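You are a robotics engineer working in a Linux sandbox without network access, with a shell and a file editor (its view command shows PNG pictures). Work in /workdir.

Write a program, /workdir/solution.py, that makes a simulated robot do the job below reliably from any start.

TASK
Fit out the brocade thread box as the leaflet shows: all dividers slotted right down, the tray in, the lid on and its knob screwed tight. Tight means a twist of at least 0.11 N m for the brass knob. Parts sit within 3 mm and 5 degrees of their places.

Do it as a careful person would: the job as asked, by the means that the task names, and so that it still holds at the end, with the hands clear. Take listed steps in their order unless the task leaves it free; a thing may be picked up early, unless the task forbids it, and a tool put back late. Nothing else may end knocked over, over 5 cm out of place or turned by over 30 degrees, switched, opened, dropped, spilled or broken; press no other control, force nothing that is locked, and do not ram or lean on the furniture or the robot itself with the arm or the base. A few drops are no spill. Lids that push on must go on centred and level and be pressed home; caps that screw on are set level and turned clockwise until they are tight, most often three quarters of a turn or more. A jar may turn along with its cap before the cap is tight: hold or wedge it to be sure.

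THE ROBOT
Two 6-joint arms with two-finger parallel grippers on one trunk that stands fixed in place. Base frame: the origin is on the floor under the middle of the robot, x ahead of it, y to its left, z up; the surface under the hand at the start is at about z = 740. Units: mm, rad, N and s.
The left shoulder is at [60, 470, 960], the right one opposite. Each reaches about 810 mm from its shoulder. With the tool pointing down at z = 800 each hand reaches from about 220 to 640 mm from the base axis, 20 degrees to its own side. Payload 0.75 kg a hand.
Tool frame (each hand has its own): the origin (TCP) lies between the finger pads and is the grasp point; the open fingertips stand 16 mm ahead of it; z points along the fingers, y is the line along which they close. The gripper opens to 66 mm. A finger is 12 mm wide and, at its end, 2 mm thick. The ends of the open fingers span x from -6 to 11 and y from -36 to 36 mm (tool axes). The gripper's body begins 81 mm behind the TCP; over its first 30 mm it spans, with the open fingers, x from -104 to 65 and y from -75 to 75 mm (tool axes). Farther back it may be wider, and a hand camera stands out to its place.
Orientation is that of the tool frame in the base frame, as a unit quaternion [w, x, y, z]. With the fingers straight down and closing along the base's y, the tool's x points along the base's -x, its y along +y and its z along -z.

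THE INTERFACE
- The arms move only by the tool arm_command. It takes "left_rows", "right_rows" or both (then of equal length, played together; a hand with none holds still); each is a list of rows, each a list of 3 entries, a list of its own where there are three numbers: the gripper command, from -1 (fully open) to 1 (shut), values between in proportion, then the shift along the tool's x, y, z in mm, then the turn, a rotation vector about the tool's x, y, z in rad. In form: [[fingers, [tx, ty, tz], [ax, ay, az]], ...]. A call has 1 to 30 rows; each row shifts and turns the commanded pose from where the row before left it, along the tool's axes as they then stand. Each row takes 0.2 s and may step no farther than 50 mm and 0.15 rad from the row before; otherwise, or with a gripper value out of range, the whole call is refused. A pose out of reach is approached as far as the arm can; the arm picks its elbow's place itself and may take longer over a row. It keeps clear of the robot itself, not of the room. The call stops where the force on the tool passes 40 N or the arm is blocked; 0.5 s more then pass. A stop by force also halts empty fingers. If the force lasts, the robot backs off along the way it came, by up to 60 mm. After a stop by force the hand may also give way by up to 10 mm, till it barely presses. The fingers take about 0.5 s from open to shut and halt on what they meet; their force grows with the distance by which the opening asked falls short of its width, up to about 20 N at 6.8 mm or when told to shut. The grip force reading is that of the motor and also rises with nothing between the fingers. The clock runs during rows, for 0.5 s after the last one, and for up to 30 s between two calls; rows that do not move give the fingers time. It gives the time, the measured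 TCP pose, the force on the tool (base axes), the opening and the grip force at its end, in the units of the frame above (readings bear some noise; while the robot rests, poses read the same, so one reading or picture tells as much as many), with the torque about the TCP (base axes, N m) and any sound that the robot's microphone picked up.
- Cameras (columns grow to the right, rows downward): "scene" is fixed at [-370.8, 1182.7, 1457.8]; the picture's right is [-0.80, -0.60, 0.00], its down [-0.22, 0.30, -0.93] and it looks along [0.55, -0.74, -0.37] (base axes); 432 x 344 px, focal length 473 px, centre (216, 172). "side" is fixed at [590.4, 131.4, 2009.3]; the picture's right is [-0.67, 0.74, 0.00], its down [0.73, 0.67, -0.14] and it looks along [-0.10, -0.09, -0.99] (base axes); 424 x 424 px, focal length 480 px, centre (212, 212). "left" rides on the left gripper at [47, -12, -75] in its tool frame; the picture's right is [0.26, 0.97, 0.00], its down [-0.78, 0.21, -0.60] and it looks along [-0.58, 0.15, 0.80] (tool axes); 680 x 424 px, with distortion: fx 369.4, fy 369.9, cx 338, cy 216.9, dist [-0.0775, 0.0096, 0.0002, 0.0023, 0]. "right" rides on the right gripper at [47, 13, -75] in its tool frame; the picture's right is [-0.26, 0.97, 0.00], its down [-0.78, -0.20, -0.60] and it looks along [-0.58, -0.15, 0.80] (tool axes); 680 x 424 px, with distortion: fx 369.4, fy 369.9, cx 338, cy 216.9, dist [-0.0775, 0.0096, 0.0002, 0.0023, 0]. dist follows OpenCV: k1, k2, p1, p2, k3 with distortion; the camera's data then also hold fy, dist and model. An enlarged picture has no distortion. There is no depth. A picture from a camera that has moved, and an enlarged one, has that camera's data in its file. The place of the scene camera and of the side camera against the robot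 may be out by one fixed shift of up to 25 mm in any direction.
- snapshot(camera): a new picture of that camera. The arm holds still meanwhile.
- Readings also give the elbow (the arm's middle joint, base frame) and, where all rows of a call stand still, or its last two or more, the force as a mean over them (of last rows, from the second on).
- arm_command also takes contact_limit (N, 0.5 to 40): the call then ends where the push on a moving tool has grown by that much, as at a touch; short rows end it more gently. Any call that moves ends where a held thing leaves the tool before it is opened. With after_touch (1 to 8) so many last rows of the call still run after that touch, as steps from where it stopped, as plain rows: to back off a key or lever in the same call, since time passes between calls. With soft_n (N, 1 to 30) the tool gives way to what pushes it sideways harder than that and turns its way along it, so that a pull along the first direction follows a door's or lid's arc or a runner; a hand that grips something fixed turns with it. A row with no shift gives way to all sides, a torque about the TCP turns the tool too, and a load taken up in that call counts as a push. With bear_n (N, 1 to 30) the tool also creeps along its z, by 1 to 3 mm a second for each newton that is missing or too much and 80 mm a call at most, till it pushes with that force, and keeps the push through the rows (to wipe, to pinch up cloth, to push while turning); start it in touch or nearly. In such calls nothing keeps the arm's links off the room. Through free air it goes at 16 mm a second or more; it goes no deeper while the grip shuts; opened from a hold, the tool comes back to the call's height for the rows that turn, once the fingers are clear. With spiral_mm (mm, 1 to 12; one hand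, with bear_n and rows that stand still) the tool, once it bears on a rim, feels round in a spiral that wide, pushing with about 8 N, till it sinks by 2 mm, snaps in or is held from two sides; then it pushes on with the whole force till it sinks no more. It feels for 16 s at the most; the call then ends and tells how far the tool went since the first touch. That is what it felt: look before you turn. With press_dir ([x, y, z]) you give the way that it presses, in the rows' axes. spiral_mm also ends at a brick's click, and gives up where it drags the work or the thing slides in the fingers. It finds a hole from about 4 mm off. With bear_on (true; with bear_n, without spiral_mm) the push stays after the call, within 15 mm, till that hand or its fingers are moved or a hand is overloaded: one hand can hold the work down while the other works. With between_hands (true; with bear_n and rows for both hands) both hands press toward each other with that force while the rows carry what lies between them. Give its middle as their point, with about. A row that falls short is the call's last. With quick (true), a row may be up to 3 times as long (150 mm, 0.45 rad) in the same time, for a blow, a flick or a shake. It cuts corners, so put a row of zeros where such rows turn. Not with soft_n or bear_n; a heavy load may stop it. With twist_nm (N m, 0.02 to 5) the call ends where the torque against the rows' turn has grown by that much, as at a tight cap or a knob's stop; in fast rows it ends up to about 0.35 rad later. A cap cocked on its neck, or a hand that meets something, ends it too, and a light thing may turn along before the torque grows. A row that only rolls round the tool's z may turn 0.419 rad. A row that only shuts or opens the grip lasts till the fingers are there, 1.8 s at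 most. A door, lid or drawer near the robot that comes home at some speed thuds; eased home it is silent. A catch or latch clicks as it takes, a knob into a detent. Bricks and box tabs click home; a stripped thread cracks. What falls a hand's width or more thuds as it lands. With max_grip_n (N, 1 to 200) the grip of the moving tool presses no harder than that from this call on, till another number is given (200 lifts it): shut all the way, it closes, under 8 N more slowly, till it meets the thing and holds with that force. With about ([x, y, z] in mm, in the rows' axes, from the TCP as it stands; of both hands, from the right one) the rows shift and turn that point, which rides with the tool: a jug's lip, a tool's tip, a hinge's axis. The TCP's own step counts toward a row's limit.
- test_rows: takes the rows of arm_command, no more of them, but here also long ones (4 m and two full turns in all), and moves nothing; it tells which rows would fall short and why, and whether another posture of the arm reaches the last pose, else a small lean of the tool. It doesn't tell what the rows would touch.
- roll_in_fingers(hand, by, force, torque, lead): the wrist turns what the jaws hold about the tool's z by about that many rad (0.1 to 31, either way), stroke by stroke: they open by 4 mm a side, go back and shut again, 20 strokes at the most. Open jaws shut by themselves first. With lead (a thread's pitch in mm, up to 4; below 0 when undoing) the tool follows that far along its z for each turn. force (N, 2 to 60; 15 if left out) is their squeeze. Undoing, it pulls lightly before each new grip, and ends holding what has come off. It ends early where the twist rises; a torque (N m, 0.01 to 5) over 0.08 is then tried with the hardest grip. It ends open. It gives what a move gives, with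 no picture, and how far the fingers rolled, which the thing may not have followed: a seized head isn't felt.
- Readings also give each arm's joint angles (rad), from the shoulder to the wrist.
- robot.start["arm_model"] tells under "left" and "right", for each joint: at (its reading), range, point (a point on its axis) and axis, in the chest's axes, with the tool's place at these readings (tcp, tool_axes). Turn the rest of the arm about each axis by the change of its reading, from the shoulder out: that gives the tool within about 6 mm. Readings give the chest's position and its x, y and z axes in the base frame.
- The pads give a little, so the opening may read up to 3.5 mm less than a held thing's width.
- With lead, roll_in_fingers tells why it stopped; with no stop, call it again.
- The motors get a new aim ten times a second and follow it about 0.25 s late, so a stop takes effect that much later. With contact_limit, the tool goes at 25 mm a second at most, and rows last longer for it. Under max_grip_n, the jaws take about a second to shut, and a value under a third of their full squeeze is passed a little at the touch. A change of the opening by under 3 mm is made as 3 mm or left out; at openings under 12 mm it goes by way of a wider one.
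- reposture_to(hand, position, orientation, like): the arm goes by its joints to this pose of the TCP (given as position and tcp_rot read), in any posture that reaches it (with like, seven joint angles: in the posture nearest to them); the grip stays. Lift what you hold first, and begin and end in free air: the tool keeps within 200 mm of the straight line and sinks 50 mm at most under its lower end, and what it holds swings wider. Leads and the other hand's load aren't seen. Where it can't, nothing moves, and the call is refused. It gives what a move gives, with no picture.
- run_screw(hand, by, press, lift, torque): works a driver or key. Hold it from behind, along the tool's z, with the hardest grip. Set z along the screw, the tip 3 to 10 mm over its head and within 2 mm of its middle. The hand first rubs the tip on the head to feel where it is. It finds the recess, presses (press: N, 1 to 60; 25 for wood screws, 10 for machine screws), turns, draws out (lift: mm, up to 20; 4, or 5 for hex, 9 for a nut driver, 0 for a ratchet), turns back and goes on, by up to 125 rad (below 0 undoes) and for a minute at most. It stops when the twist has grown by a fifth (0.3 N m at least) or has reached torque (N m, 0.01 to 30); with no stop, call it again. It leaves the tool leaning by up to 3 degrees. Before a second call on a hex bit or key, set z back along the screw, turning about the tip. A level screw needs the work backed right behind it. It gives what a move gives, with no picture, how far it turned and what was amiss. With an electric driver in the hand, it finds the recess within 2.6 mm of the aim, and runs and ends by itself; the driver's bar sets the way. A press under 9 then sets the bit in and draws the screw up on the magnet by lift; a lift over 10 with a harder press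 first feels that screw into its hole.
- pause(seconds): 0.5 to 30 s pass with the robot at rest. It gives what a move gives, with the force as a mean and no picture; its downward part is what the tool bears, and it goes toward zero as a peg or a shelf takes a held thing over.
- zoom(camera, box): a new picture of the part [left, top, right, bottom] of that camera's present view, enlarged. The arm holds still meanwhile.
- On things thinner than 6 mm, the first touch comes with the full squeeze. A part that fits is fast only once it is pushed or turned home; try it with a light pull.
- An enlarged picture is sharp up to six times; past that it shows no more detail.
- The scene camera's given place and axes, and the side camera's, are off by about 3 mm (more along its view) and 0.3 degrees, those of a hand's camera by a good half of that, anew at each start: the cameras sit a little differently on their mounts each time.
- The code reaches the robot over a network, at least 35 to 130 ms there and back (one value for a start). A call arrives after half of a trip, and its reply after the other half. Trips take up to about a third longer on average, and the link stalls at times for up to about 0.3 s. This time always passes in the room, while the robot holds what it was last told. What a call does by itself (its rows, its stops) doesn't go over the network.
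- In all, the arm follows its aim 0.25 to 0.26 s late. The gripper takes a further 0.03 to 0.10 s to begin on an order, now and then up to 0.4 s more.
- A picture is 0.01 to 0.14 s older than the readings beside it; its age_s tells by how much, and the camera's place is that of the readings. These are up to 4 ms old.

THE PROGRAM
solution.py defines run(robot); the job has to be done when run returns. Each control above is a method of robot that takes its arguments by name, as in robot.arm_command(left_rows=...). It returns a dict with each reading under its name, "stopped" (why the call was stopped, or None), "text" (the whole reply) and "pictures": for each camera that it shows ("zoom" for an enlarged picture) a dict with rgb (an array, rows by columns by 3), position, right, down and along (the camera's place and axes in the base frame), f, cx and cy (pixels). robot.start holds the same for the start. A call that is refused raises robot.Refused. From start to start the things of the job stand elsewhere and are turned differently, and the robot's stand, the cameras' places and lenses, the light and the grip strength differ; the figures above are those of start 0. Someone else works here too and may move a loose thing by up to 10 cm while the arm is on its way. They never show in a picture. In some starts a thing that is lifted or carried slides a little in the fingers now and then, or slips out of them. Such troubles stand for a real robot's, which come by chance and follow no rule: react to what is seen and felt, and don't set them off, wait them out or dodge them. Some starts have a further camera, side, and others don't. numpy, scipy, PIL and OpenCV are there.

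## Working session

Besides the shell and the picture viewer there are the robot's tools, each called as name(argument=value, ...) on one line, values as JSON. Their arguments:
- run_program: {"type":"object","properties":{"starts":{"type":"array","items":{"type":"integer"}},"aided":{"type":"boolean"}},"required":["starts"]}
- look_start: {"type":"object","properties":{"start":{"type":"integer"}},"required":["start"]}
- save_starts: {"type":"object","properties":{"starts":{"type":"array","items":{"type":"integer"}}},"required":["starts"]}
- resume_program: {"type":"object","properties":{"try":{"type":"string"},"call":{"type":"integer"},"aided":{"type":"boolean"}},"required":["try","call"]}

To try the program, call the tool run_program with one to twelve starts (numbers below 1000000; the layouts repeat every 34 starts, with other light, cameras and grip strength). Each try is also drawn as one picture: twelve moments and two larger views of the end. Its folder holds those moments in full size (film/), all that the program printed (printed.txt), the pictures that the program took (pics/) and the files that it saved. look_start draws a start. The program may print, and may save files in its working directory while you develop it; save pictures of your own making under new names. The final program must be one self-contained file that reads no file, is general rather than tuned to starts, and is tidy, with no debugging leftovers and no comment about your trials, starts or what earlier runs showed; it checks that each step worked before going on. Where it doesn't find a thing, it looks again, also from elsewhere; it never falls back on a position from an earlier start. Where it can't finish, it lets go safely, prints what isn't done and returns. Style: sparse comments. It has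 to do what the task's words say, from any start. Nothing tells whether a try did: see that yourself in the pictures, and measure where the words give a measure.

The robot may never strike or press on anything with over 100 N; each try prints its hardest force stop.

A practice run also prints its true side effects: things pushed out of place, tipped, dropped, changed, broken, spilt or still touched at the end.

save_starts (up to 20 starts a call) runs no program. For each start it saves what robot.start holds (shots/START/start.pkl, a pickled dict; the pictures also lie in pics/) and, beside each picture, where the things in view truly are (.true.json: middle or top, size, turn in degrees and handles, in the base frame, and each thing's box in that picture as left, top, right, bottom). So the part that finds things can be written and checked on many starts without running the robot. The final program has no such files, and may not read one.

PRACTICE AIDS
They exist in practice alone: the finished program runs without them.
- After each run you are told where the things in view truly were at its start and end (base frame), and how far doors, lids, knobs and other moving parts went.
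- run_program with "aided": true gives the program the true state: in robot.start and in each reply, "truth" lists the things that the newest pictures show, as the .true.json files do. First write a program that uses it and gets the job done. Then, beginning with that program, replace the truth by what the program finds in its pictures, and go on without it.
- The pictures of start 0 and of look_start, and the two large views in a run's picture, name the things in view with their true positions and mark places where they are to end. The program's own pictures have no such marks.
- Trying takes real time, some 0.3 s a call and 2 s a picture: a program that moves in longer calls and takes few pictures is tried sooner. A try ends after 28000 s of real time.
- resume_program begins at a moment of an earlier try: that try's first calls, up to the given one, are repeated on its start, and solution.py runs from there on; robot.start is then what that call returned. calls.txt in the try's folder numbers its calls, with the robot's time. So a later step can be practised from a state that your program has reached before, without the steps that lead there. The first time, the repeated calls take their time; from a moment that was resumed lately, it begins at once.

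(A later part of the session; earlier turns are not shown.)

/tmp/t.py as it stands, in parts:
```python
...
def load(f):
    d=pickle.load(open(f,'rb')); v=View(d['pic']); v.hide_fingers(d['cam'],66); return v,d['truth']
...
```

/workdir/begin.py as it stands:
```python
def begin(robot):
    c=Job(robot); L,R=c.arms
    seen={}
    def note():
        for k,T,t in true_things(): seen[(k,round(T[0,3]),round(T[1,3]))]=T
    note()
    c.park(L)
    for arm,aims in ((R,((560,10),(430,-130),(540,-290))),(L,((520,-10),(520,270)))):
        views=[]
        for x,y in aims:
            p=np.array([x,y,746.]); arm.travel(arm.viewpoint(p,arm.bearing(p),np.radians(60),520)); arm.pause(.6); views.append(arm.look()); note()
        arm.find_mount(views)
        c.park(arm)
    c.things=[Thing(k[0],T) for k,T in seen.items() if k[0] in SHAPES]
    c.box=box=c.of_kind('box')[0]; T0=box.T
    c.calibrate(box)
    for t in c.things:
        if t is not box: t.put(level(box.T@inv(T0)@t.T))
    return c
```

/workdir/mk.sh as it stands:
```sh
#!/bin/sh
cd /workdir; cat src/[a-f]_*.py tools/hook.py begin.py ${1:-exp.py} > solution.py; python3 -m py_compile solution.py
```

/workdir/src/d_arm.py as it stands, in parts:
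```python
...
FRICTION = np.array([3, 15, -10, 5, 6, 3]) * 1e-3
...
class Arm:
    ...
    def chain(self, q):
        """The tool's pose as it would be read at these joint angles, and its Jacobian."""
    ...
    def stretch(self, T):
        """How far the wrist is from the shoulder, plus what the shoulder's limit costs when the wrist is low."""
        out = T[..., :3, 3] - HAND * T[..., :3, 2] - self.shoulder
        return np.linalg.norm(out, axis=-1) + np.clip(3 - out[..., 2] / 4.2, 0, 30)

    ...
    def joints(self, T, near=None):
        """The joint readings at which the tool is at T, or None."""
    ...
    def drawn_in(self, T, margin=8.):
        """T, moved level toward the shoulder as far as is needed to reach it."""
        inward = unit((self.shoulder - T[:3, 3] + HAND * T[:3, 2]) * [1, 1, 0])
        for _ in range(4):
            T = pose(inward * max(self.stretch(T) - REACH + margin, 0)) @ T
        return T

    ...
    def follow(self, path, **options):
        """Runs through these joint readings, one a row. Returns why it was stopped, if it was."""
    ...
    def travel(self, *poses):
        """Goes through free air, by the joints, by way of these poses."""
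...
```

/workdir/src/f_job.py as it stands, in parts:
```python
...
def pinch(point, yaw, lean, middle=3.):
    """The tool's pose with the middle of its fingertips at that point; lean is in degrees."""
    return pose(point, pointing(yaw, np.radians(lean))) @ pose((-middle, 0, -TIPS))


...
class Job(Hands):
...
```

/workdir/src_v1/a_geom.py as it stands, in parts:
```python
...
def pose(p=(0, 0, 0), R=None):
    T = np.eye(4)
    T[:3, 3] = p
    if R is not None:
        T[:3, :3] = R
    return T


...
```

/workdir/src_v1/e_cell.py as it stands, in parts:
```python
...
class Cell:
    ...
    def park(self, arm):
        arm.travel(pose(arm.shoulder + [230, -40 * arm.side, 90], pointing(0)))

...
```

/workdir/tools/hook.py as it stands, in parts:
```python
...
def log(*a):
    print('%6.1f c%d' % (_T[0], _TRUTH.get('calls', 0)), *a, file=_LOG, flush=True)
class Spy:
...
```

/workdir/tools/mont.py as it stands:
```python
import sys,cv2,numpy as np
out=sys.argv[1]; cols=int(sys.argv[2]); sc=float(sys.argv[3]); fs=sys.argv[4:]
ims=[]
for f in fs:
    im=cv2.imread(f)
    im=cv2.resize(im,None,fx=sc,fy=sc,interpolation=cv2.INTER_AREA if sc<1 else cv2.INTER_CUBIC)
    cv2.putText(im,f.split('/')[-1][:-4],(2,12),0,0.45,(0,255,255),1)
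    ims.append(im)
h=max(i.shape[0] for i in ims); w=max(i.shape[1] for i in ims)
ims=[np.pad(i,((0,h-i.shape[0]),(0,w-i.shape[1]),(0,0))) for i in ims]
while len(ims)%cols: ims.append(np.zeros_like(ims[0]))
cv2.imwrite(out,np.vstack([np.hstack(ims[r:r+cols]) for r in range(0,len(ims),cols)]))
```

```bash
cd /workdir && cat > tools/lg.sh <<'E'
#!/bin/sh
# usage: lg.sh run [pattern-start] [pattern-end]
sed -n "/${2:-=====}/,/${3:-ZZZZ}/p" /workdir/runs/$1*/log.txt | grep -v 'TEXT arm_command stopped' | sed 's/  */ /g; s/\[ /[/g; s/^ [0-9.]* //; s/ yaw / /; s/ tilt / t/; s/\] 7\([0-9]*\)\.0 /] 7\1 /; s/\.0,/,/; s/\.0\]/]/' | cut -c1-170
E
tools/lg.sh 018 wall "===== tray" | grep -v "fit .* box 0\.[89]"; tools/lg.sh 018 "===== tray" 
```

```text
c76 wall 4.6 [517.5 180.3 825.3] -1.2 t170.3
c77 slid [445.3 28.9 744.9] -90.7 t0.0 [-5.1 4.9 0.1]
c85 ===== long left cost 12.5 lean 18
c90 fit v023 long 0.75/158 [480.2 343. 745.6] -91.0 t0.2 step [0.9 0.4 0.2] [0.2 -0. 0. ] true [475, 350] 746 -90.0 0
c96 at grasp [-0.7 1.3 -0.6] [-0.1 0.1 -0.1]
c97 shut 2.3 [-0.6 0.7 -0.5] [0. 0.1 0. ] [-1. 0.4 -0.4]
c98 lift 2.3 [0.4 -0.5 -0.4] [0.1 -0.2 -0.1] [0.3 0.9 -1. ]
c103 fit v024 long 0.86/131 [467.3 27.8 836.5] -76.3 t0.7 step [-0.2 0.5 -0.5] [0.6 -0.3 0.5] true [468, 34] 837.0 -75.0 1
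c103 hover [-0.3 0.8 87.1] [0.7 -0.1 14.7] [-2.7 2.9 -0.9] 2.3
c105 entry [0.4 -0.3 45.9] [-0.1 -0. 14.1] [0.2 -0.1 -0.7] 2.3
c107 square [1.1 1.5 44.8] [0.1 -0.3 0.4] [2.5 -2.7 0.3] 2.3
c108 fit v025 long 0.83/94 [468.3 26.1 794.2] -90.8 t0.8 step [0.1 0.4 0.1] [0.2 -0.3 -0.1] true [469, 32] 795 -90.0 0
c108 square seen [0.1 1.8 44.8] [0.3 -0.6 0.5] [2.5 -2.7 0.3] 2.3
c109 square [-0.8 0.3 43.9] [0. 0.2 -0.4] [-2.8 2.6 -0.5] 2.3
c110 fit v026 long 0.83/90 [466.7 26.7 793. ] -91.6 t0.1 step [0.4 -0.1 -0.3] [-0.1 -0.1 0.1] true [467, 33] 794 -90.0 0
c110 square seen [-0. 0.2 43.8] [-0. 0.1 -0.3] [-2.8 2.6 -0.5] 2.3
c111 in [-0.2 0.1 39.2] [0. 0. -0.3] [0.7 0.3 -0.6] 2.3
c113 fit v027 long 0.76/117 [466.8 26.2 749.5] -91.2 t0.1 step [0.1 0.1 0.3] [0.1 0.1 -0. ] true [467, 33] 750 -90.0 0
c113 opened [0.1 0.1 0.3] [0.1 0.1 -0. ] [0.9 0.1 0.2] 14.4
c116 fit v028 long 0.82/143 [466.9 26. 749.2] -91.3 t0.3 step [0. 0.2 -0.4] [0.2 -0. 0. ] true [467, 33] 750 -90.0 0
c116 left [0.1 0.3 -0.2] [0.3 0.1 -0. ] [1.1 -2. -1.5] 65.7
c116 ===== long left cost 7.7 lean 12
c121 fit v029 long 0.76/167 [601.3 340.4 745.3] -91.1 t0.2 step [1.2 1.5 -0.1] [0.2 -0.1 0. ] true [596, 350] 746 -90.0 0
c126 at grasp [-0.9 -0.8 -0. ] [0.1 -0.1 0. ]
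c127 shut 2.3 [-0.7 -0.6 -0.2] [0.1 -0.1 0. ] [0.4 0.7 -0.2]
c128 lift 2.3 [0.1 -1.2 3.6] [0.3 0. 0.1] [3.9 -0.4 -0.9]
c133 fit v030 long 0.75/108 [425.8 27.7 837.8] -76.5 t0.6 step [-1. 0.9 -0.5] [0.6 -0.2 0.8] true [426, 32] 839.0 -76.0 1
c133 hover [-0.4 2.1 88.7] [0.6 -0. 14.7] [-2.4 2.1 -0.8] 2.3
c135 entry [0. 0.7 46.8] [0.1 -0.1 14.1] [-1.2 1.6 -0.5] 2.3
c137 square [0.1 0.4 44.6] [0. -0.1 0.2] [-0.7 0.7 -0.2] 2.3
c138 fit v031 long 0.67/66 [424.3 27. 793.3] -91.2 t0.6 step [0.2 0.3 -0.5] [0.1 -0.4 -0.2] true [424, 32] 794 -90.0 0
c138 square seen [-0.6 1. 44.4] [0.1 -0.4 -0.1] [-0.7 0.7 -0.2] 2.3
c139 in [-0. 2.2 41.6] [0.5 -0.3 0.1] [1.8 -1.3 1. ] 2.3
c141 fit v032 long 0.75/90 [423.7 25.8 749.7] -91.0 t0.1 step [0.2 0.3 0.7] [0. 0.3 0. ] true [425, 32] 750 -90.0 0
c141 opened [0.2 0.3 0.7] [0. 0.3 0. ] [-2.9 2.6 -0.3] 14.4
c144 fit v033 long 0.78/138 [423.8 25.7 749.5] -90.8 t0.3 step [0.2 0.3 -0.6] [0.2 0. 0.2] true [425, 32] 750 -90.0 0
c144 left [0.3 0.6 0.1] [0.2 0.3 0.2] [0.5 -1.5 -3.1] 65.7
c144 ===== cross left cost 7.1 lean 9
c149 fit v034 cross 0.70/137 [361.5 345.2 744.7] -91.3 t0.3 step [1.1 1.6 -0.7] [0.1 -0.3 -0.3] true [356, 350] 746 -90.0 0
c154 at grasp [-0.7 0.1 0.2] [-0.1 -0.1 -0.1]
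c155 shut 1.9 [-0.7 0. 0.2] [-0.1 -0.1 -0.1] [-0.5 -0.2 0.5]
c156 lift 1.9 [0.5 -0.9 -1.1] [-0.1 -0.2 0.1] [-1.9 0.7 -0.7]
c161 fit v035 cross 0.82/72 [445.5 73.9 834.3] -17.9 t0.4 step [-1.2 0.5 1.5] [0.3 0.2 -0. ] true [445, 79] 835.0 -17.0 0
c161 hover [-0.3 1. 84.6] [0.4 0.2 -16.9] [-0.3 -0.1 -1.6] 1.9
c163 entry [0.2 0.4 46. ] [0.1 0. -16.8] [0.1 -1.5 -0.3] 1.9
c165 square [-0. 0. 24.6] [-0. 0.1 0. ] [-1.4 1.2 0.8] 1.9
c166 fit v036 cross 0.71/43 [445.8 72.5 773.8] -1.3 t0.0 step [0.2 -0.4 -0.4] [0.1 -0.2 -0.3] true [446, 78] 775 0.0 1
c166 square seen [-0. -0.3 24.5] [0.2 -0.1 -0.3] [-1.4 1.2 0.8] 1.9
c167 in [0.1 -0.3 18.8] [0. -0.1 0. ] [-0.6 1.5 -1.4] 1.9
c169 fit v037 cross 0.64/41 [446.4 72.6 749.1] -0.2 t0.4 step [0.6 -0.1 -0.2] [-0.2 -0.1 0.8] true [446, 78] 750 1.0 1
c169 opened [0.6 -0.1 -0.2] [-0.2 -0.1 0.8] [1.5 -0.8 -0.2] 14.1
c172 fit v038 cross 0.81/91 [446.7 72.8 749.3] -0.0 t0.5 step [0.3 -0.1 -0.1] [-0.2 -0.1 0.1] true [446, 78] 750 1.0 1
c172 left [0.9 -0.2 -0.3] [-0.5 -0.1 1. ] [1.1 -0.5 -1.7] 66.1
c172 ===== cross left cost 10.2 lean 15
c177 fit v039 cross 0.73/133 [441.1 343.4 745.5] -91.3 t0.4 step [1.3 1.3 0.2] [0.2 -0.3 -0.2] true [436, 350] 746 -90.0 0
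c184 at grasp [0.4 -0.5 0.1] [0.2 0.2 0.4]
c185 shut 2.3 [0.4 -0.6 -0. ] [0.3 0.1 0.4] [0.1 -0.3 1. ]
c186 lift 2.3 [1.1 -1.5 0.7] [0.2 -0. 0.1] [-1.4 -0.3 0.1]
c191 fit v040 cross 0.76/90 [445.4 26. 835.1] -18.1 t0.2 step [0.2 0.2 0.8] [0.1 0. 0.1] true [446, 31] 835.0 -17.0 0
c191 hover [0.3 0. 85.7] [0.3 -0.1 -17.1] [2.9 -3.6 0.2] 2.3
c193 entry [1. -0.2 46. ] [0.1 -0.2 -16.8] [0.5 1.1 -0.5] 2.3
c195 square [-0. 0.2 22.9] [0. 0.1 0. ] [-0.1 0.3 -0.5] 2.3
c196 fit v041 cross 0.55/11 [445. 25.7 771.8] -1.1 t0.5 step [0. -0.2 -0.6] [-0. 0.2 -0.1] true [446, 31] 773 0.0 0
c196 square seen [-0.1 0.2 23.1] [0.1 0.2 0. ] [-0.1 0.3 -0.5] 2.3
c197 in [1.2 0.2 17.8] [0. -0.3 0.1] [-0.5 0.5 0.2] 2.3
c199 fit v042 cross 0.64/26 [445.4 25.7 749. ] 0.0 t0.3 step [0. 0.3 0.2] [-0. -0.2 1. ] true [446, 31] 750 2.0 1
c199 opened [0. 0.3 0.2] [-0. -0.2 1. ] [-2.5 1.3 -1.3] 14.4
c202 fit v043 cross 0.83/91 [445.5 25.8 748.9] 0.4 t0.2 step [0.2 -0.2 -0.6] [-0.2 -0. 0.4] true [446, 31] 750 2.0 1
c202 left [0.3 0.1 -0.4] [-0.2 -0.2 1.4] [1.1 -1.1 -2.1] 65.7
c202 ===== cross left cost 28.0 lean 24
c207 fit v044 cross 0.74/142 [561. 340.9 745.6] -91.2 t0.2 step [1.5 1.1 0.3] [0.2 -0.2 -0.1] true [556, 350] 746 -90.0 0
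c212 at grasp [-0.7 0.7 -0.4] [-0. -0.4 -0.1]
c213 shut 2.3 [-0.8 0.6 -0.4] [-0. -0.4 -0.1] [0.2 0.2 0.4]
c214 lift 2.3 [-0.6 1.7 -1.4] [-0.2 -0. 0. ] [2.3 0.4 -0.2]
c219 fit v045 cross 0.77/55 [443. -20.2 833.4] -17.6 t0.5 step [-0.6 0.2 -0.5] [0. 0.2 0.2] true [445, -15] 834.0 -17.0 1
c219 hover [-1.7 1.2 84. ] [0.3 0.5 -16.6] [-1.1 3.1 -1. ] 2.3
c222 entry [-0.2 -1.3 45.4] [-0.2 -0. -17.2] [-1.4 1.6 -1.9] 2.3
c224 square [1. -0.7 24.7] [-0.2 0. 0. ] [-2.1 3.3 -0.3] 2.3
c225 fit v046 cross 0.00/0 [445.6 -22.3 774.1] -1.0 t0.4 step [0. 0. 0.] [0. 0. 0.] true [447, -17] 775 0.0 1
c225 square seen [1. -0.7 24.7] [-0.2 0. 0. ] [-2.1 3.3 -0.3] 2.3
c226 in [1.3 -1.9 19.4] [-0.4 -0.4 -0.3] [-0.6 0.3 0.1] 2.3
c228 fit v047 cross 0.00/0 [444.5 -21.6 749.4] -1.0 t0.2 step [0. 0. 0.] [0. 0. 0.] true [447, -18] 766 -2.0 24
c228 opened [0. 0. 0.] [0. 0. 0.] [-4. 4.8 0.6] 14.4
c231 fit v048 cross 0.10/13 [445.1 -21.7 752.3] -1.4 t0.2 step [0.5 -0.1 2.8] [-0.1 0. -0.3] true [447, -18] 765 -2.0 23
c231 left [0. 0. 0.] [0. 0. 0.] [0.5 -0.5 -2.8] 65.7
c231 ===== tray right cost 17.8 lean 24
c231 ===== tray right cost 17.8 lean 24
c236 fit v049 tray 0.62/252 [361.1 -174.2 745.4] -88.2 t0.2 step [0.4 1. 0. ] [0.2 -0.1 -0.1] true [365, -170] 746 -87.0 0
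c241 at grasp [-1. -0.6 -0.6] [0.2 -0.3 -0.2]
c242 shut 2.7 [-0.6 -0.8 -0.6] [0.2 -0.3 -0.1] [-1.2 0.4 -0.8]
c243 lift 2.7 [-0.7 1.8 0.4] [-0.5 -0.2 -0.1] [0. 0.7 -1.4]
c248 fit v050 box 0.89/159 [445.4 26.7 745.2] -91.0 t0.1 step [-1.3 -0. -0.2] [0. 0.2 0. ] true [447, 31] 746 -90.0 0
c248 fit v050 tray 0.56/178 [446.1 25.1 848.2] -91.1 t0.3 step [1. 0.4 -1.3] [0.2 -0.3 -0.2] true [447, 31] 849.0 -90.0 0
c248 hover [1.4 0.6 59. ] [0.2 -0.4 -0.1] [3.6 4.5 -1.8] 2.7
c250 fit v051 box 0.90/156 [445.4 26.8 745.4] -91.0 t0.1 step [-0.1 -0. 0.2] [0. 0. -0.] true [447, 31] 746 -90.0 0
c250 fit v051 tray 0.52/168 [443. 23.4 837. ] -90.9 t5.5 step [-0.1 0.1 -0.3] [0. 0.1 0.2] true [444, 30] 828.0 -90.0 6
c250 tilted [3.2 -2.4 47.6] [-4.5 -3.3 -0.1] [-3.6 -4.7 -1.6] 2.7
c252 dipped [3. -1.7 41.8] [-4.4 -3. -0.3] [0. -0.6 -1.5] 2.7
c253 pushed [-5. 3. 39.7] [-4.4 -2.7 -0.1] [0. -0.9 -1.5] 2.7
c254 fit v052 box 0.89/131 [445.3 26.8 745.2] -91.1 t0.1 step [-0. -0.1 -0.2] [-0.1 -0.2 -0.1] true [447, 31] 746 -90.0 0
c254 fit v052 tray 0.52/174 [448.2 31.3 829.1] -91.0 t4.0 step [0.3 -0.3 -0. ] [0.6 1.2 0.1] true [449, 37] 824.0 -90.0 4
c254 pushed seen [-4.4 2.7 39.9] [-3.7 -1.4 0.1] [0. -0.9 -1.5] 2.7
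c255 level [-2. 1.6 24.3] [0.1 0. -0.1] [4.9 6.8 -1.3] 2.7
c256 fit v053 box 0.91/127 [446.2 26.6 745. ] -91.0 t0.1 step [0.2 0.9 -0.2] [0.1 0. 0.1] true [447, 31] 746 -90.0 0
c256 fit v053 tray 0.49/166 [447.6 31.3 813.2] -91.4 t8.0 step [-2.5 0.5 -0.2] [-0.4 8. -0.2] true [448, 35] 801.0 -90.0 8
c256 level seen [-4.7 1.3 24.2] [-0.3 8. -0.4] [4.9 6.8 -1.3] 2.7
c257 down [-4.8 3.1 15.7] [0.9 1.4 -0.2] [2.2 1.7 10.2] 2.7
c258 fit v054 box 0.91/128 [447.3 27. 744.7] -91.1 t0.1 step [-0.5 1.1 -0.3] [0. -0.1 -0.1] true [448, 32] 746 -90.0 0
c258 fit v054 tray 0.51/168 [449.2 33.6 805.1] -91.1 t10.6 step [-2.2 -0.2 0.3] [-0.8 9.3 0.1] true [449, 37] 790 -90.0 11
c258 down seen [-6.5 1.8 16.4] [0.1 10.7 -0. ] [2.2 1.7 10.2] 2.7
c262 fit v055 box 0.65/186 [447.3 27. 744.7] -91.1 t0.1 step [0. -0. -0.] [-0.1 0. -0. ] true [448, 32] 746 -90.0 0
c262 fit v055 tray 0.13/42 [449.9 29.3 787.8] -90.1 t0.9 step [-2.3 2.5 -0.9] [0.4 1. 1. ] true [449, 37] 790 -90.0 11
c262 left [0. 0. 0.] [0. 0. 0.] [6.6 7.6 1.3] 66.1
c262 ===== low left cost 6.9 lean 9
c267 fit v056 low 0.79/101 [321.3 346.2 746. ] -91.2 t0.4 step [0.8 1.4 0.7] [0.4 -0.1 -0.1] true [316, 350] 746 -90.0 0
c273 at grasp [0.3 -0.4 1. ] [-0.1 0. -0.2]
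c274 shut 2.7 [0.3 -0.4 0.9] [-0.1 0. -0.2] [1.5 -0.6 0.3]
c275 lift 2.7 [0.2 0.3 -0.9] [-0.2 0. 0. ] [-0.2 -0.3 0. ]
c280 fit v057 box 0.83/187 [447.2 25.9 745.3] -91.0 t0.1 step [1. -0. 0.6] [0. 0. 0.1] true [448, 32] 746 -90.0 0
c280 fit v057 tray 0.18/64 [447.7 27.7 790.5] -91.1 t1.8 step [-1.7 0.4 1.1] [0.3 -1.7 -0.1] true [449, 37] 790 -90.0 11
c280 fit v057 low 0.91/57 [449.3 76.1 833.5] -0.9 t0.7 step [-0.1 0.3 0.7] [0.2 0.4 -0.1] true [449, 81] 834.0 0.0 0
c280 hover [1.2 3.1 41.2] [0.5 0.5 0.1] [1.5 -1.2 0.3] 2.7
c282 square [4.2 -4.7 36. ] [-1.3 -1.5 -0.2] [-4. 2.3 19.4] 2.7
c283 fit v058 box 0.83/186 [449.7 24. 744.5] -91.3 t0.0 step [1.9 2.5 -0.9] [-0. 0.1 -0.2] true [450, 30] 746 -90.0 0
c283 fit v058 tray 0.11/42 [450.3 24.8 789.2] -91.1 t1.5 step [-0.8 0.6 0.7] [0.4 -1.5 0.2] true [451, 34] 789 -90.0 11
c283 fit v058 low 0.88/64 [452.4 68.3 827.9] -1.1 t1.9 step [0.2 0. -0.3] [0.2 -0.1 0.1] true [451, 74] 828.0 0.0 2
c283 square seen [1.7 -2.6 36.5] [-1.1 -1.5 0.1] [-4. 2.3 19.4] 2.7
c284 square [5.2 -6.5 35.8] [-1.7 -1.6 -0.1] [-7.2 6.1 28.5] 2.7
c285 fit v059 box 0.82/186 [452.9 21.2 743.9] -91.4 t0.0 step [2.7 3.2 -0.6] [0. -0. -0.1] true [453, 27] 746 -90.0 0
c285 fit v059 tray 0.10/39 [453.3 21.8 788.6] -91.2 t1.4 step [-0.6 0.4 0.7] [0.6 -1.3 0.2] true [454, 30] 789 -90.0 10
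c285 fit v059 low 0.85/75 [456.2 64.7 826.9] -0.9 t2.0 step [0.4 0.3 -0.4] [-0. 0.5 0.5] true [454, 70] 827.0 0.0 3
c285 square seen [2.3 -3.5 36. ] [-1.7 -1.1 0.4] [-7.2 6.1 28.5] 2.7
c286 STOPPED arm_command stopped in row 3 (left hand): the force on the tool passed its limit at 46 N (the readings are from after the stop); the commanded pose is now th
```

```bash
cd /workdir && cat > exp2.py <<'E'
def run(robot):
    robot=Spy(robot); c=Job(robot); out=[]
    rng=np.random.default_rng(1)
    for arm in c.arms:
        for p,yaw,lean in (((440,-20*arm.side,880),-arm.side*np.pi/2,24),((430,40*arm.side,880),0,12)):
            T=pinch(p,yaw,lean); log(arm.name,arm.stretch(T)); 
            T=arm.drawn_in(T,12); arm.travel(T); q0=arm.joints(T)
            def go(path,tag):
                arm.follow(path); out.append((arm.name,lean,tag,np.array(path[-1]),arm.q.copy(),arm.chain(arm.q)[1]))
            pat=np.array([1,1,-1,1,1,1.])
            for s in (-30,30,36,30,20,10,0,-10,-20,-30,-36,-30,-20,-10,0,10,20,30,32,34,35,36):
                go([q0+pat*s*1e-3]*3,'stair')
            for name,sizes in (('S1',np.linspace(1.2,.7,8)),('S2',np.linspace(1.8,.4,20))):
                for i in range(9):
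                    q=arm.joints(pose(rng.uniform(-5,5,3))@T,q0)
                    go([q]+[q+FRICTION*s*(-1)**(k//2) for k,s in enumerate(sizes)]+[q],name)
        c.park(arm)
    _pk.dump(out,open('fr.pkl','wb'))
E
./mk.sh exp2.py
```

```text
(no output)
```

run_program(starts=[28,2], aided=true)

```text
start 28: the program ran to its end; ended at 388 s after 166 calls; force stops 0; side effects: none; picture: runs/019_start28/film.png
truly, at the start (base frame, mm): low divider middle [315.0, 350.0, 757.0], turned -90.0 degrees; cross divider middle [355.0, 350.0, 766.0], turned -90.0 degrees; low divider middle [395.0, 350.0, 757.0], turned -90.0 degrees; cross divider middle [435.0, 350.0, 766.0], turned -90.0 degrees; long divider middle [475.0, 350.0, 766.0], turned -90.0 degrees; low divider middle [515.0, 350.0, 757.0], turned -90.0 degrees; cross divider middle [555.0, 350.0, 766.0], turned -90.0 degrees; long divider middle [595.0, 350.0, 766.0], turned -90.0 degrees; lift-out tray middle [365.0, -170.0, 759.0], turned -87.0 degrees; brocade lid middle [545.0, -170.0, 768.0], turned -92.0 degrees; brass knob middle [286.0, 6.0, 755.0], turned -95.0 degrees; brocade thread box middle [475.0, 90.0, 785.0], turned -90.0 degrees; cartonnage board middle [455.0, 90.0, 749.0], turned -90.0 degrees
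truly, at the end (base frame, mm): low divider middle [315.0, 350.0, 757.0], turned -90.0 degrees; cross divider middle [355.0, 350.0, 766.0], turned -90.0 degrees; low divider middle [395.0, 350.0, 757.0], turned -90.0 degrees; cross divider middle [435.0, 350.0, 766.0], turned -90.0 degrees; long divider middle [475.0, 350.0, 766.0], turned -90.0 degrees; low divider middle [515.0, 350.0, 757.0], turned -90.0 degrees; cross divider middle [555.0, 350.0, 766.0], turned -90.0 degrees; long divider middle [595.0, 350.0, 766.0], turned -90.0 degrees; lift-out tray middle [365.0, -170.0, 759.0], turned -87.0 degrees; brocade lid middle [545.0, -170.0, 768.0], turned -92.0 degrees; brass knob middle [286.0, 6.0, 755.0], turned -95.0 degrees; brocade thread box middle [475.0, 90.0, 785.0], turned -90.0 degrees; cartonnage board middle [455.0, 90.0, 749.0], turned -90.0 degrees; thread box leaflet middle [769.0, 12.0, 873.0], turned -91.0 degrees

start 2: the program ran to its end; ended at 400 s after 166 calls; force stops 0; side effects: none; picture: runs/019_start2/film.png
truly, at the start (base frame, mm): low divider middle [465.0, 350.0, 757.0], turned -90.0 degrees; cross divider middle [505.0, 350.0, 766.0], turned -90.0 degrees; low divider middle [545.0, 350.0, 757.0], turned -90.0 degrees; cross divider middle [585.0, 350.0, 766.0], turned -90.0 degrees; long divider middle [625.0, 350.0, 766.0], turned -90.0 degrees; low divider middle [665.0, 350.0, 757.0], turned -90.0 degrees; cross divider middle [705.0, 350.0, 766.0], turned -90.0 degrees; long divider middle [745.0, 350.0, 766.0], turned -90.0 degrees; lift-out tray middle [519.0, -245.0, 759.0], turned -102.0 degrees; brocade lid middle [695.0, -170.0, 768.0], turned -92.0 degrees; brass knob middle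 [416.0, -33.0, 755.0], turned 21.0 degrees; brocade thread box middle [625.0, 90.0, 785.0], turned -90.0 degrees; cartonnage board middle [605.0, 90.0, 749.0], turned -90.0 degrees
truly, at the end (base frame, mm): low divider middle [465.0, 350.0, 757.0], turned -90.0 degrees; cross divider middle [505.0, 350.0, 766.0], turned -90.0 degrees; low divider middle [545.0, 350.0, 757.0], turned -90.0 degrees; cross divider middle [585.0, 350.0, 766.0], turned -90.0 degrees; long divider middle [625.0, 350.0, 766.0], turned -90.0 degrees; low divider middle [665.0, 350.0, 757.0], turned -90.0 degrees; cross divider middle [705.0, 350.0, 766.0], turned -90.0 degrees; long divider middle [745.0, 350.0, 766.0], turned -90.0 degrees; lift-out tray middle [519.0, -245.0, 759.0], turned -102.0 degrees; brocade lid middle [695.0, -170.0, 768.0], turned -92.0 degrees; brass knob middle [416.0, -33.0, 755.0], turned 21.0 degrees
```

```bash
cd /workdir && cat > /tmp/k.py <<'E'
import pickle,numpy as np,sys
np.set_printoptions(precision=1,suppress=True,linewidth=200)
for r in sys.argv[1:]:
    D=pickle.load(open('/workdir/runs/%s/fr.pkl'%r,'rb'))
    for key in sorted({(d[0],d[1]) for d in D}):
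        E=[d for d in D if (d[0],d[1])==key]
        st=[(d[4]-d[3])*1e3 for d in E if d[2]=='stair']
        if st:
            st=np.array(st)
            if key==('right',24) and r==sys.argv[1]: print(st)
            up=st[[15,16,17]].mean(0); dn=st[[7,8,9]].mean(0); print(r,key,'f',np.abs(up-dn)/2,'sag',(up+dn)/2)
        for tag in sorted({d[2] for d in E}-{'stair'}):
            e=np.array([(d[4]-d[3])*1e3 for d in E if d[2]==tag]); J=[d[5] for d in E if d[2]==tag][0]
            c=e@J.T/1e3
            print('   ',tag,'mean',e.mean(0),'sd',e.std(0),'cart sd',c[:,:3].std(0),(c[:,3:].std(0)*1e3))
E
python3 /tmp/k.py 019_start28 019_start2; grep -h "left\|right" runs/019_start28/log.txt | head
```

```text
019_start28 ('left', 12) f [ 12.4  62.9 142.5  30.3  63.5  13.8] sag [  -97.7   174.4  -303.7   362.5   -18.1 -1343.8]
    S1 mean [  -99.    166.1  -297.5   366.4   -20.1 -1346.8] sd [ 7.  23.2 51.   3.  26.   9.7] cart sd [1.6 5.8 6.5] [5.7 5.3 7.2]
    S2 mean [  -99.5   161.1  -274.5   367.1   -31.9 -1351.4] sd [ 4.3 14.1 30.3  4.1 15.2 14.5] cart sd [1.1 3.3 5.3] [ 5.4  4.8 10.1]
019_start28 ('left', 24) f [ 6.2 15.7  5.4  2.8  2.2  1.7] sag [ -5.6  20.1 -10.3 -10.6  10.6   4.2]
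    S1 mean [  0.1  17.8  -1.5 -11.4   4.9   3.3] sd [0.9 3.4 5.6 1.6 3.4 1.7] cart sd [0.7 0.5 1.5] [1.7 2.7 1.7]
    S2 mean [  1.4  14.2  -0.1 -13.3   5.1   4.1] sd [1.6 1.9 5.6 1.7 6.2 3. ] cart sd [0.7 0.6 1.3] [2.5 1.5 2.9]
019_start28 ('right', 12) f [10.2 41.2 98.2 12.7 23.3 16.1] sag [ 200.6   65.6 -467.   253.4  758.4  746. ]
    S1 mean [ 198.9   64.4 -450.6  249.3  751.7  741.2] sd [ 3.7 29.5 62.3  3.9 28.5  3.5] cart sd [2.8 2.8 3.1] [6.1 2.9 3.8]
    S2 mean [ 197.9   67.1 -468.   251.8  759.7  741.6] sd [ 3.3 17.7 33.6  2.7 15.3  2.1] cart sd [2.1 1.5 2.8] [6.4 1.9 2.5]
[[ 337.9  -55.9 -190.9 -286.1  623.6 1875.2]
 [ 277.9  -77.9 -203.7 -330.3  549.9 1823.2]
 [ 271.5  -75.2 -217.1 -336.1  550.1 1817. ]
 [ 277.9  -68.1 -200.3 -331.1  554.6 1823.2]
 [ 287.6  -78.4 -182.5 -323.5  569.5 1828.5]
 [ 297.6  -94.9 -160.5 -327.9  591.3 1836.6]
 [ 308.2 -109.2 -139.9 -327.   610.6 1837.9]
 [ 323.  -115.7 -135.1 -322.8  632.8 1845.8]
 [ 336.4 -128.5 -119.8 -323.7  659.6 1853.4]
 [ 351.4 -137.  -115.6 -326.8  685.  1860. ]
 [ 358.5 -146.7 -102.4 -324.3  697.1 1860.3]
 [ 351.7 -152.6 -108.9 -326.3  692.1 1854. ]
 [ 342.1 -160.1 -104.6 -329.4  661.4 1847.9]
 [ 328.2 -146.2 -121.6 -327.9  642.4 1842. ]
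 [ 318.  -135.7 -131.5 -334.4  617.8 1836.5]
 [ 306.1 -125.7 -141.  -333.5  588.  1832.3]
 [ 291.8 -104.7 -171.3 -329.4  574.5 1824. ]
 [ 279.7  -90.5 -189.8 -328.8  554.  1821.3]
 [ 278.   -89.6 -192.9 -331.6  551.5 1819.5]
 [ 274.6  -84.7 -201.1 -328.1  551.2 1820.9]
 [ 273.5  -82.4 -203.5 -329.1  550.3 1819.8]
 [ 272.3  -84.3 -198.9 -329.1  544.8 1818.6]]
019_start28 ('right', 24) f [22.2 10.  21.9  3.  43.5 13.6] sag [ 314.7 -117.  -145.4 -327.5  615.7 1839.5]
    S1 mean [ 316.6 -120.5 -145.9 -330.8  617.7 1842.3] sd [ 6.8 22.9 51.8  2.8 25.  11.4] cart sd [3.2 4.8 4.2] [7.7 3.4 5.7]
    S2 mean [ 318.2 -134.3 -116.  -330.8  605.3 1844.6] sd [ 5.1 16.1 28.9  2.2 14.   9.9] cart sd [2.7 2.4 2.1] [3.9 2.8 6.2]
019_start2 ('left', 12) f [ 0.3 19.1 14.   5.7  5.7  2.3] sag [-39.7 -28.4  38.5 -40.5 -35.  -57.3]
    S1 mean [-37.9 -23.7  37.  -39.7 -34.8 -55.3] sd [1.2 4.9 4.4 1.9 4.8 2.8] cart sd [0.8 0.4 2.9] [3.8 1.8 3.1]
    S2 mean [-37.3 -23.1  31.5 -40.9 -30.4 -54.9] sd [0.9 2.2 3.5 1.3 1.9 2.1] cart sd [0.7 0.7 1.4] [2.1 2.  2.5]
019_start2 ('left', 24) f [ 0.4 17.9 10.1  2.   7.2  0.2] sag [ -1.   18.5  -6.6 -11.6   8.    3. ]
    S1 mean [  0.3  16.8   3.9 -13.2  -0.1   2.6] sd [1.2 2.8 3.9 2.1 3.5 2.2] cart sd [0.5 0.5 1.6] [2.3 1.6 2. ]
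    S2 mean [  0.6   9.7   4.9 -13.6   2.7   3.2] sd [1.6 3.6 6.4 1.8 5.4 2.1] cart sd [0.9 0.7 2.2] [3.2 3.6 1.3]
019_start2 ('right', 12) f [ 0.  12.3  1.1  3.6  0.5  1.9] sag [ 5.2 -1.  12.2 -0.4 -2.   6. ]
    S1 mean [4.  6.3 3.5 0.8 0.3 2.6] sd [1.2 3.5 5.5 2.1 2.6 1.5] cart sd [0.8 0.6 2. ] [2.8 2.9 1.4]
    S2 mean [ 3.4  3.8  6.8  1.8 -1.9  2.9] sd [1.1 2.3 5.  1.9 4.7 2.5] cart sd [0.5 0.6 1.5] [2.9 2.3 1.9]
019_start2 ('right', 24) f [ 2.1 16.5  4.6  3.   0.6  1.9] sag [-0.3 11.3 -6.9  0.1  7.  -1. ]
    S1 mean [-1.  11.8 -1.  -0.   1.9 -2. ] sd [1.8 1.6 4.7 2.3 3.  2.8] cart sd [0.8 0.8 1.6] [1.9 3.1 2.1]
    S2 mean [ 1.   8.2  3.7 -0.   1.2 -0.5] sd [1.2 3.2 8.8 2.4 6.7 2.8] cart sd [0.8 0.7 2.2] [3.8 2.  2.7]
   0.0 c0 left 567.7899668313796
  98.4 c41 left 556.6860015487775
 101.4 c43 TEXT arm_command the left wrist leant on something, up to 9 N
 102.2 c44 TEXT arm_command the left forearm leant on something, up to 4 N
 104.1 c46 TEXT arm_command the left wrist leant on something, up to 7 N
 105.3 c47 TEXT arm_command the left wrist leant on something, up to 8 N
 106.5 c48 TEXT arm_command the left wrist leant on something, up to 4 N
 127.8 c65 TEXT arm_command the left wrist leant on something, up to 11 N
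 135.6 c68 TEXT arm_command the left wrist leant on something, up to 5 N
 143.3 c71 TEXT arm_command the left wrist leant on something, up to 7 N
```

```bash
cd /workdir && rm -f /tmp/m.png; r=runs/018_start28; python3 tools/mont.py /tmp/m.png 2 1 $r/v041.jpg $r/v046.jpg $r/v047.jpg $r/v048.jpg $r/v050.jpg $r/v052.jpg
```

```text
(no output)
```

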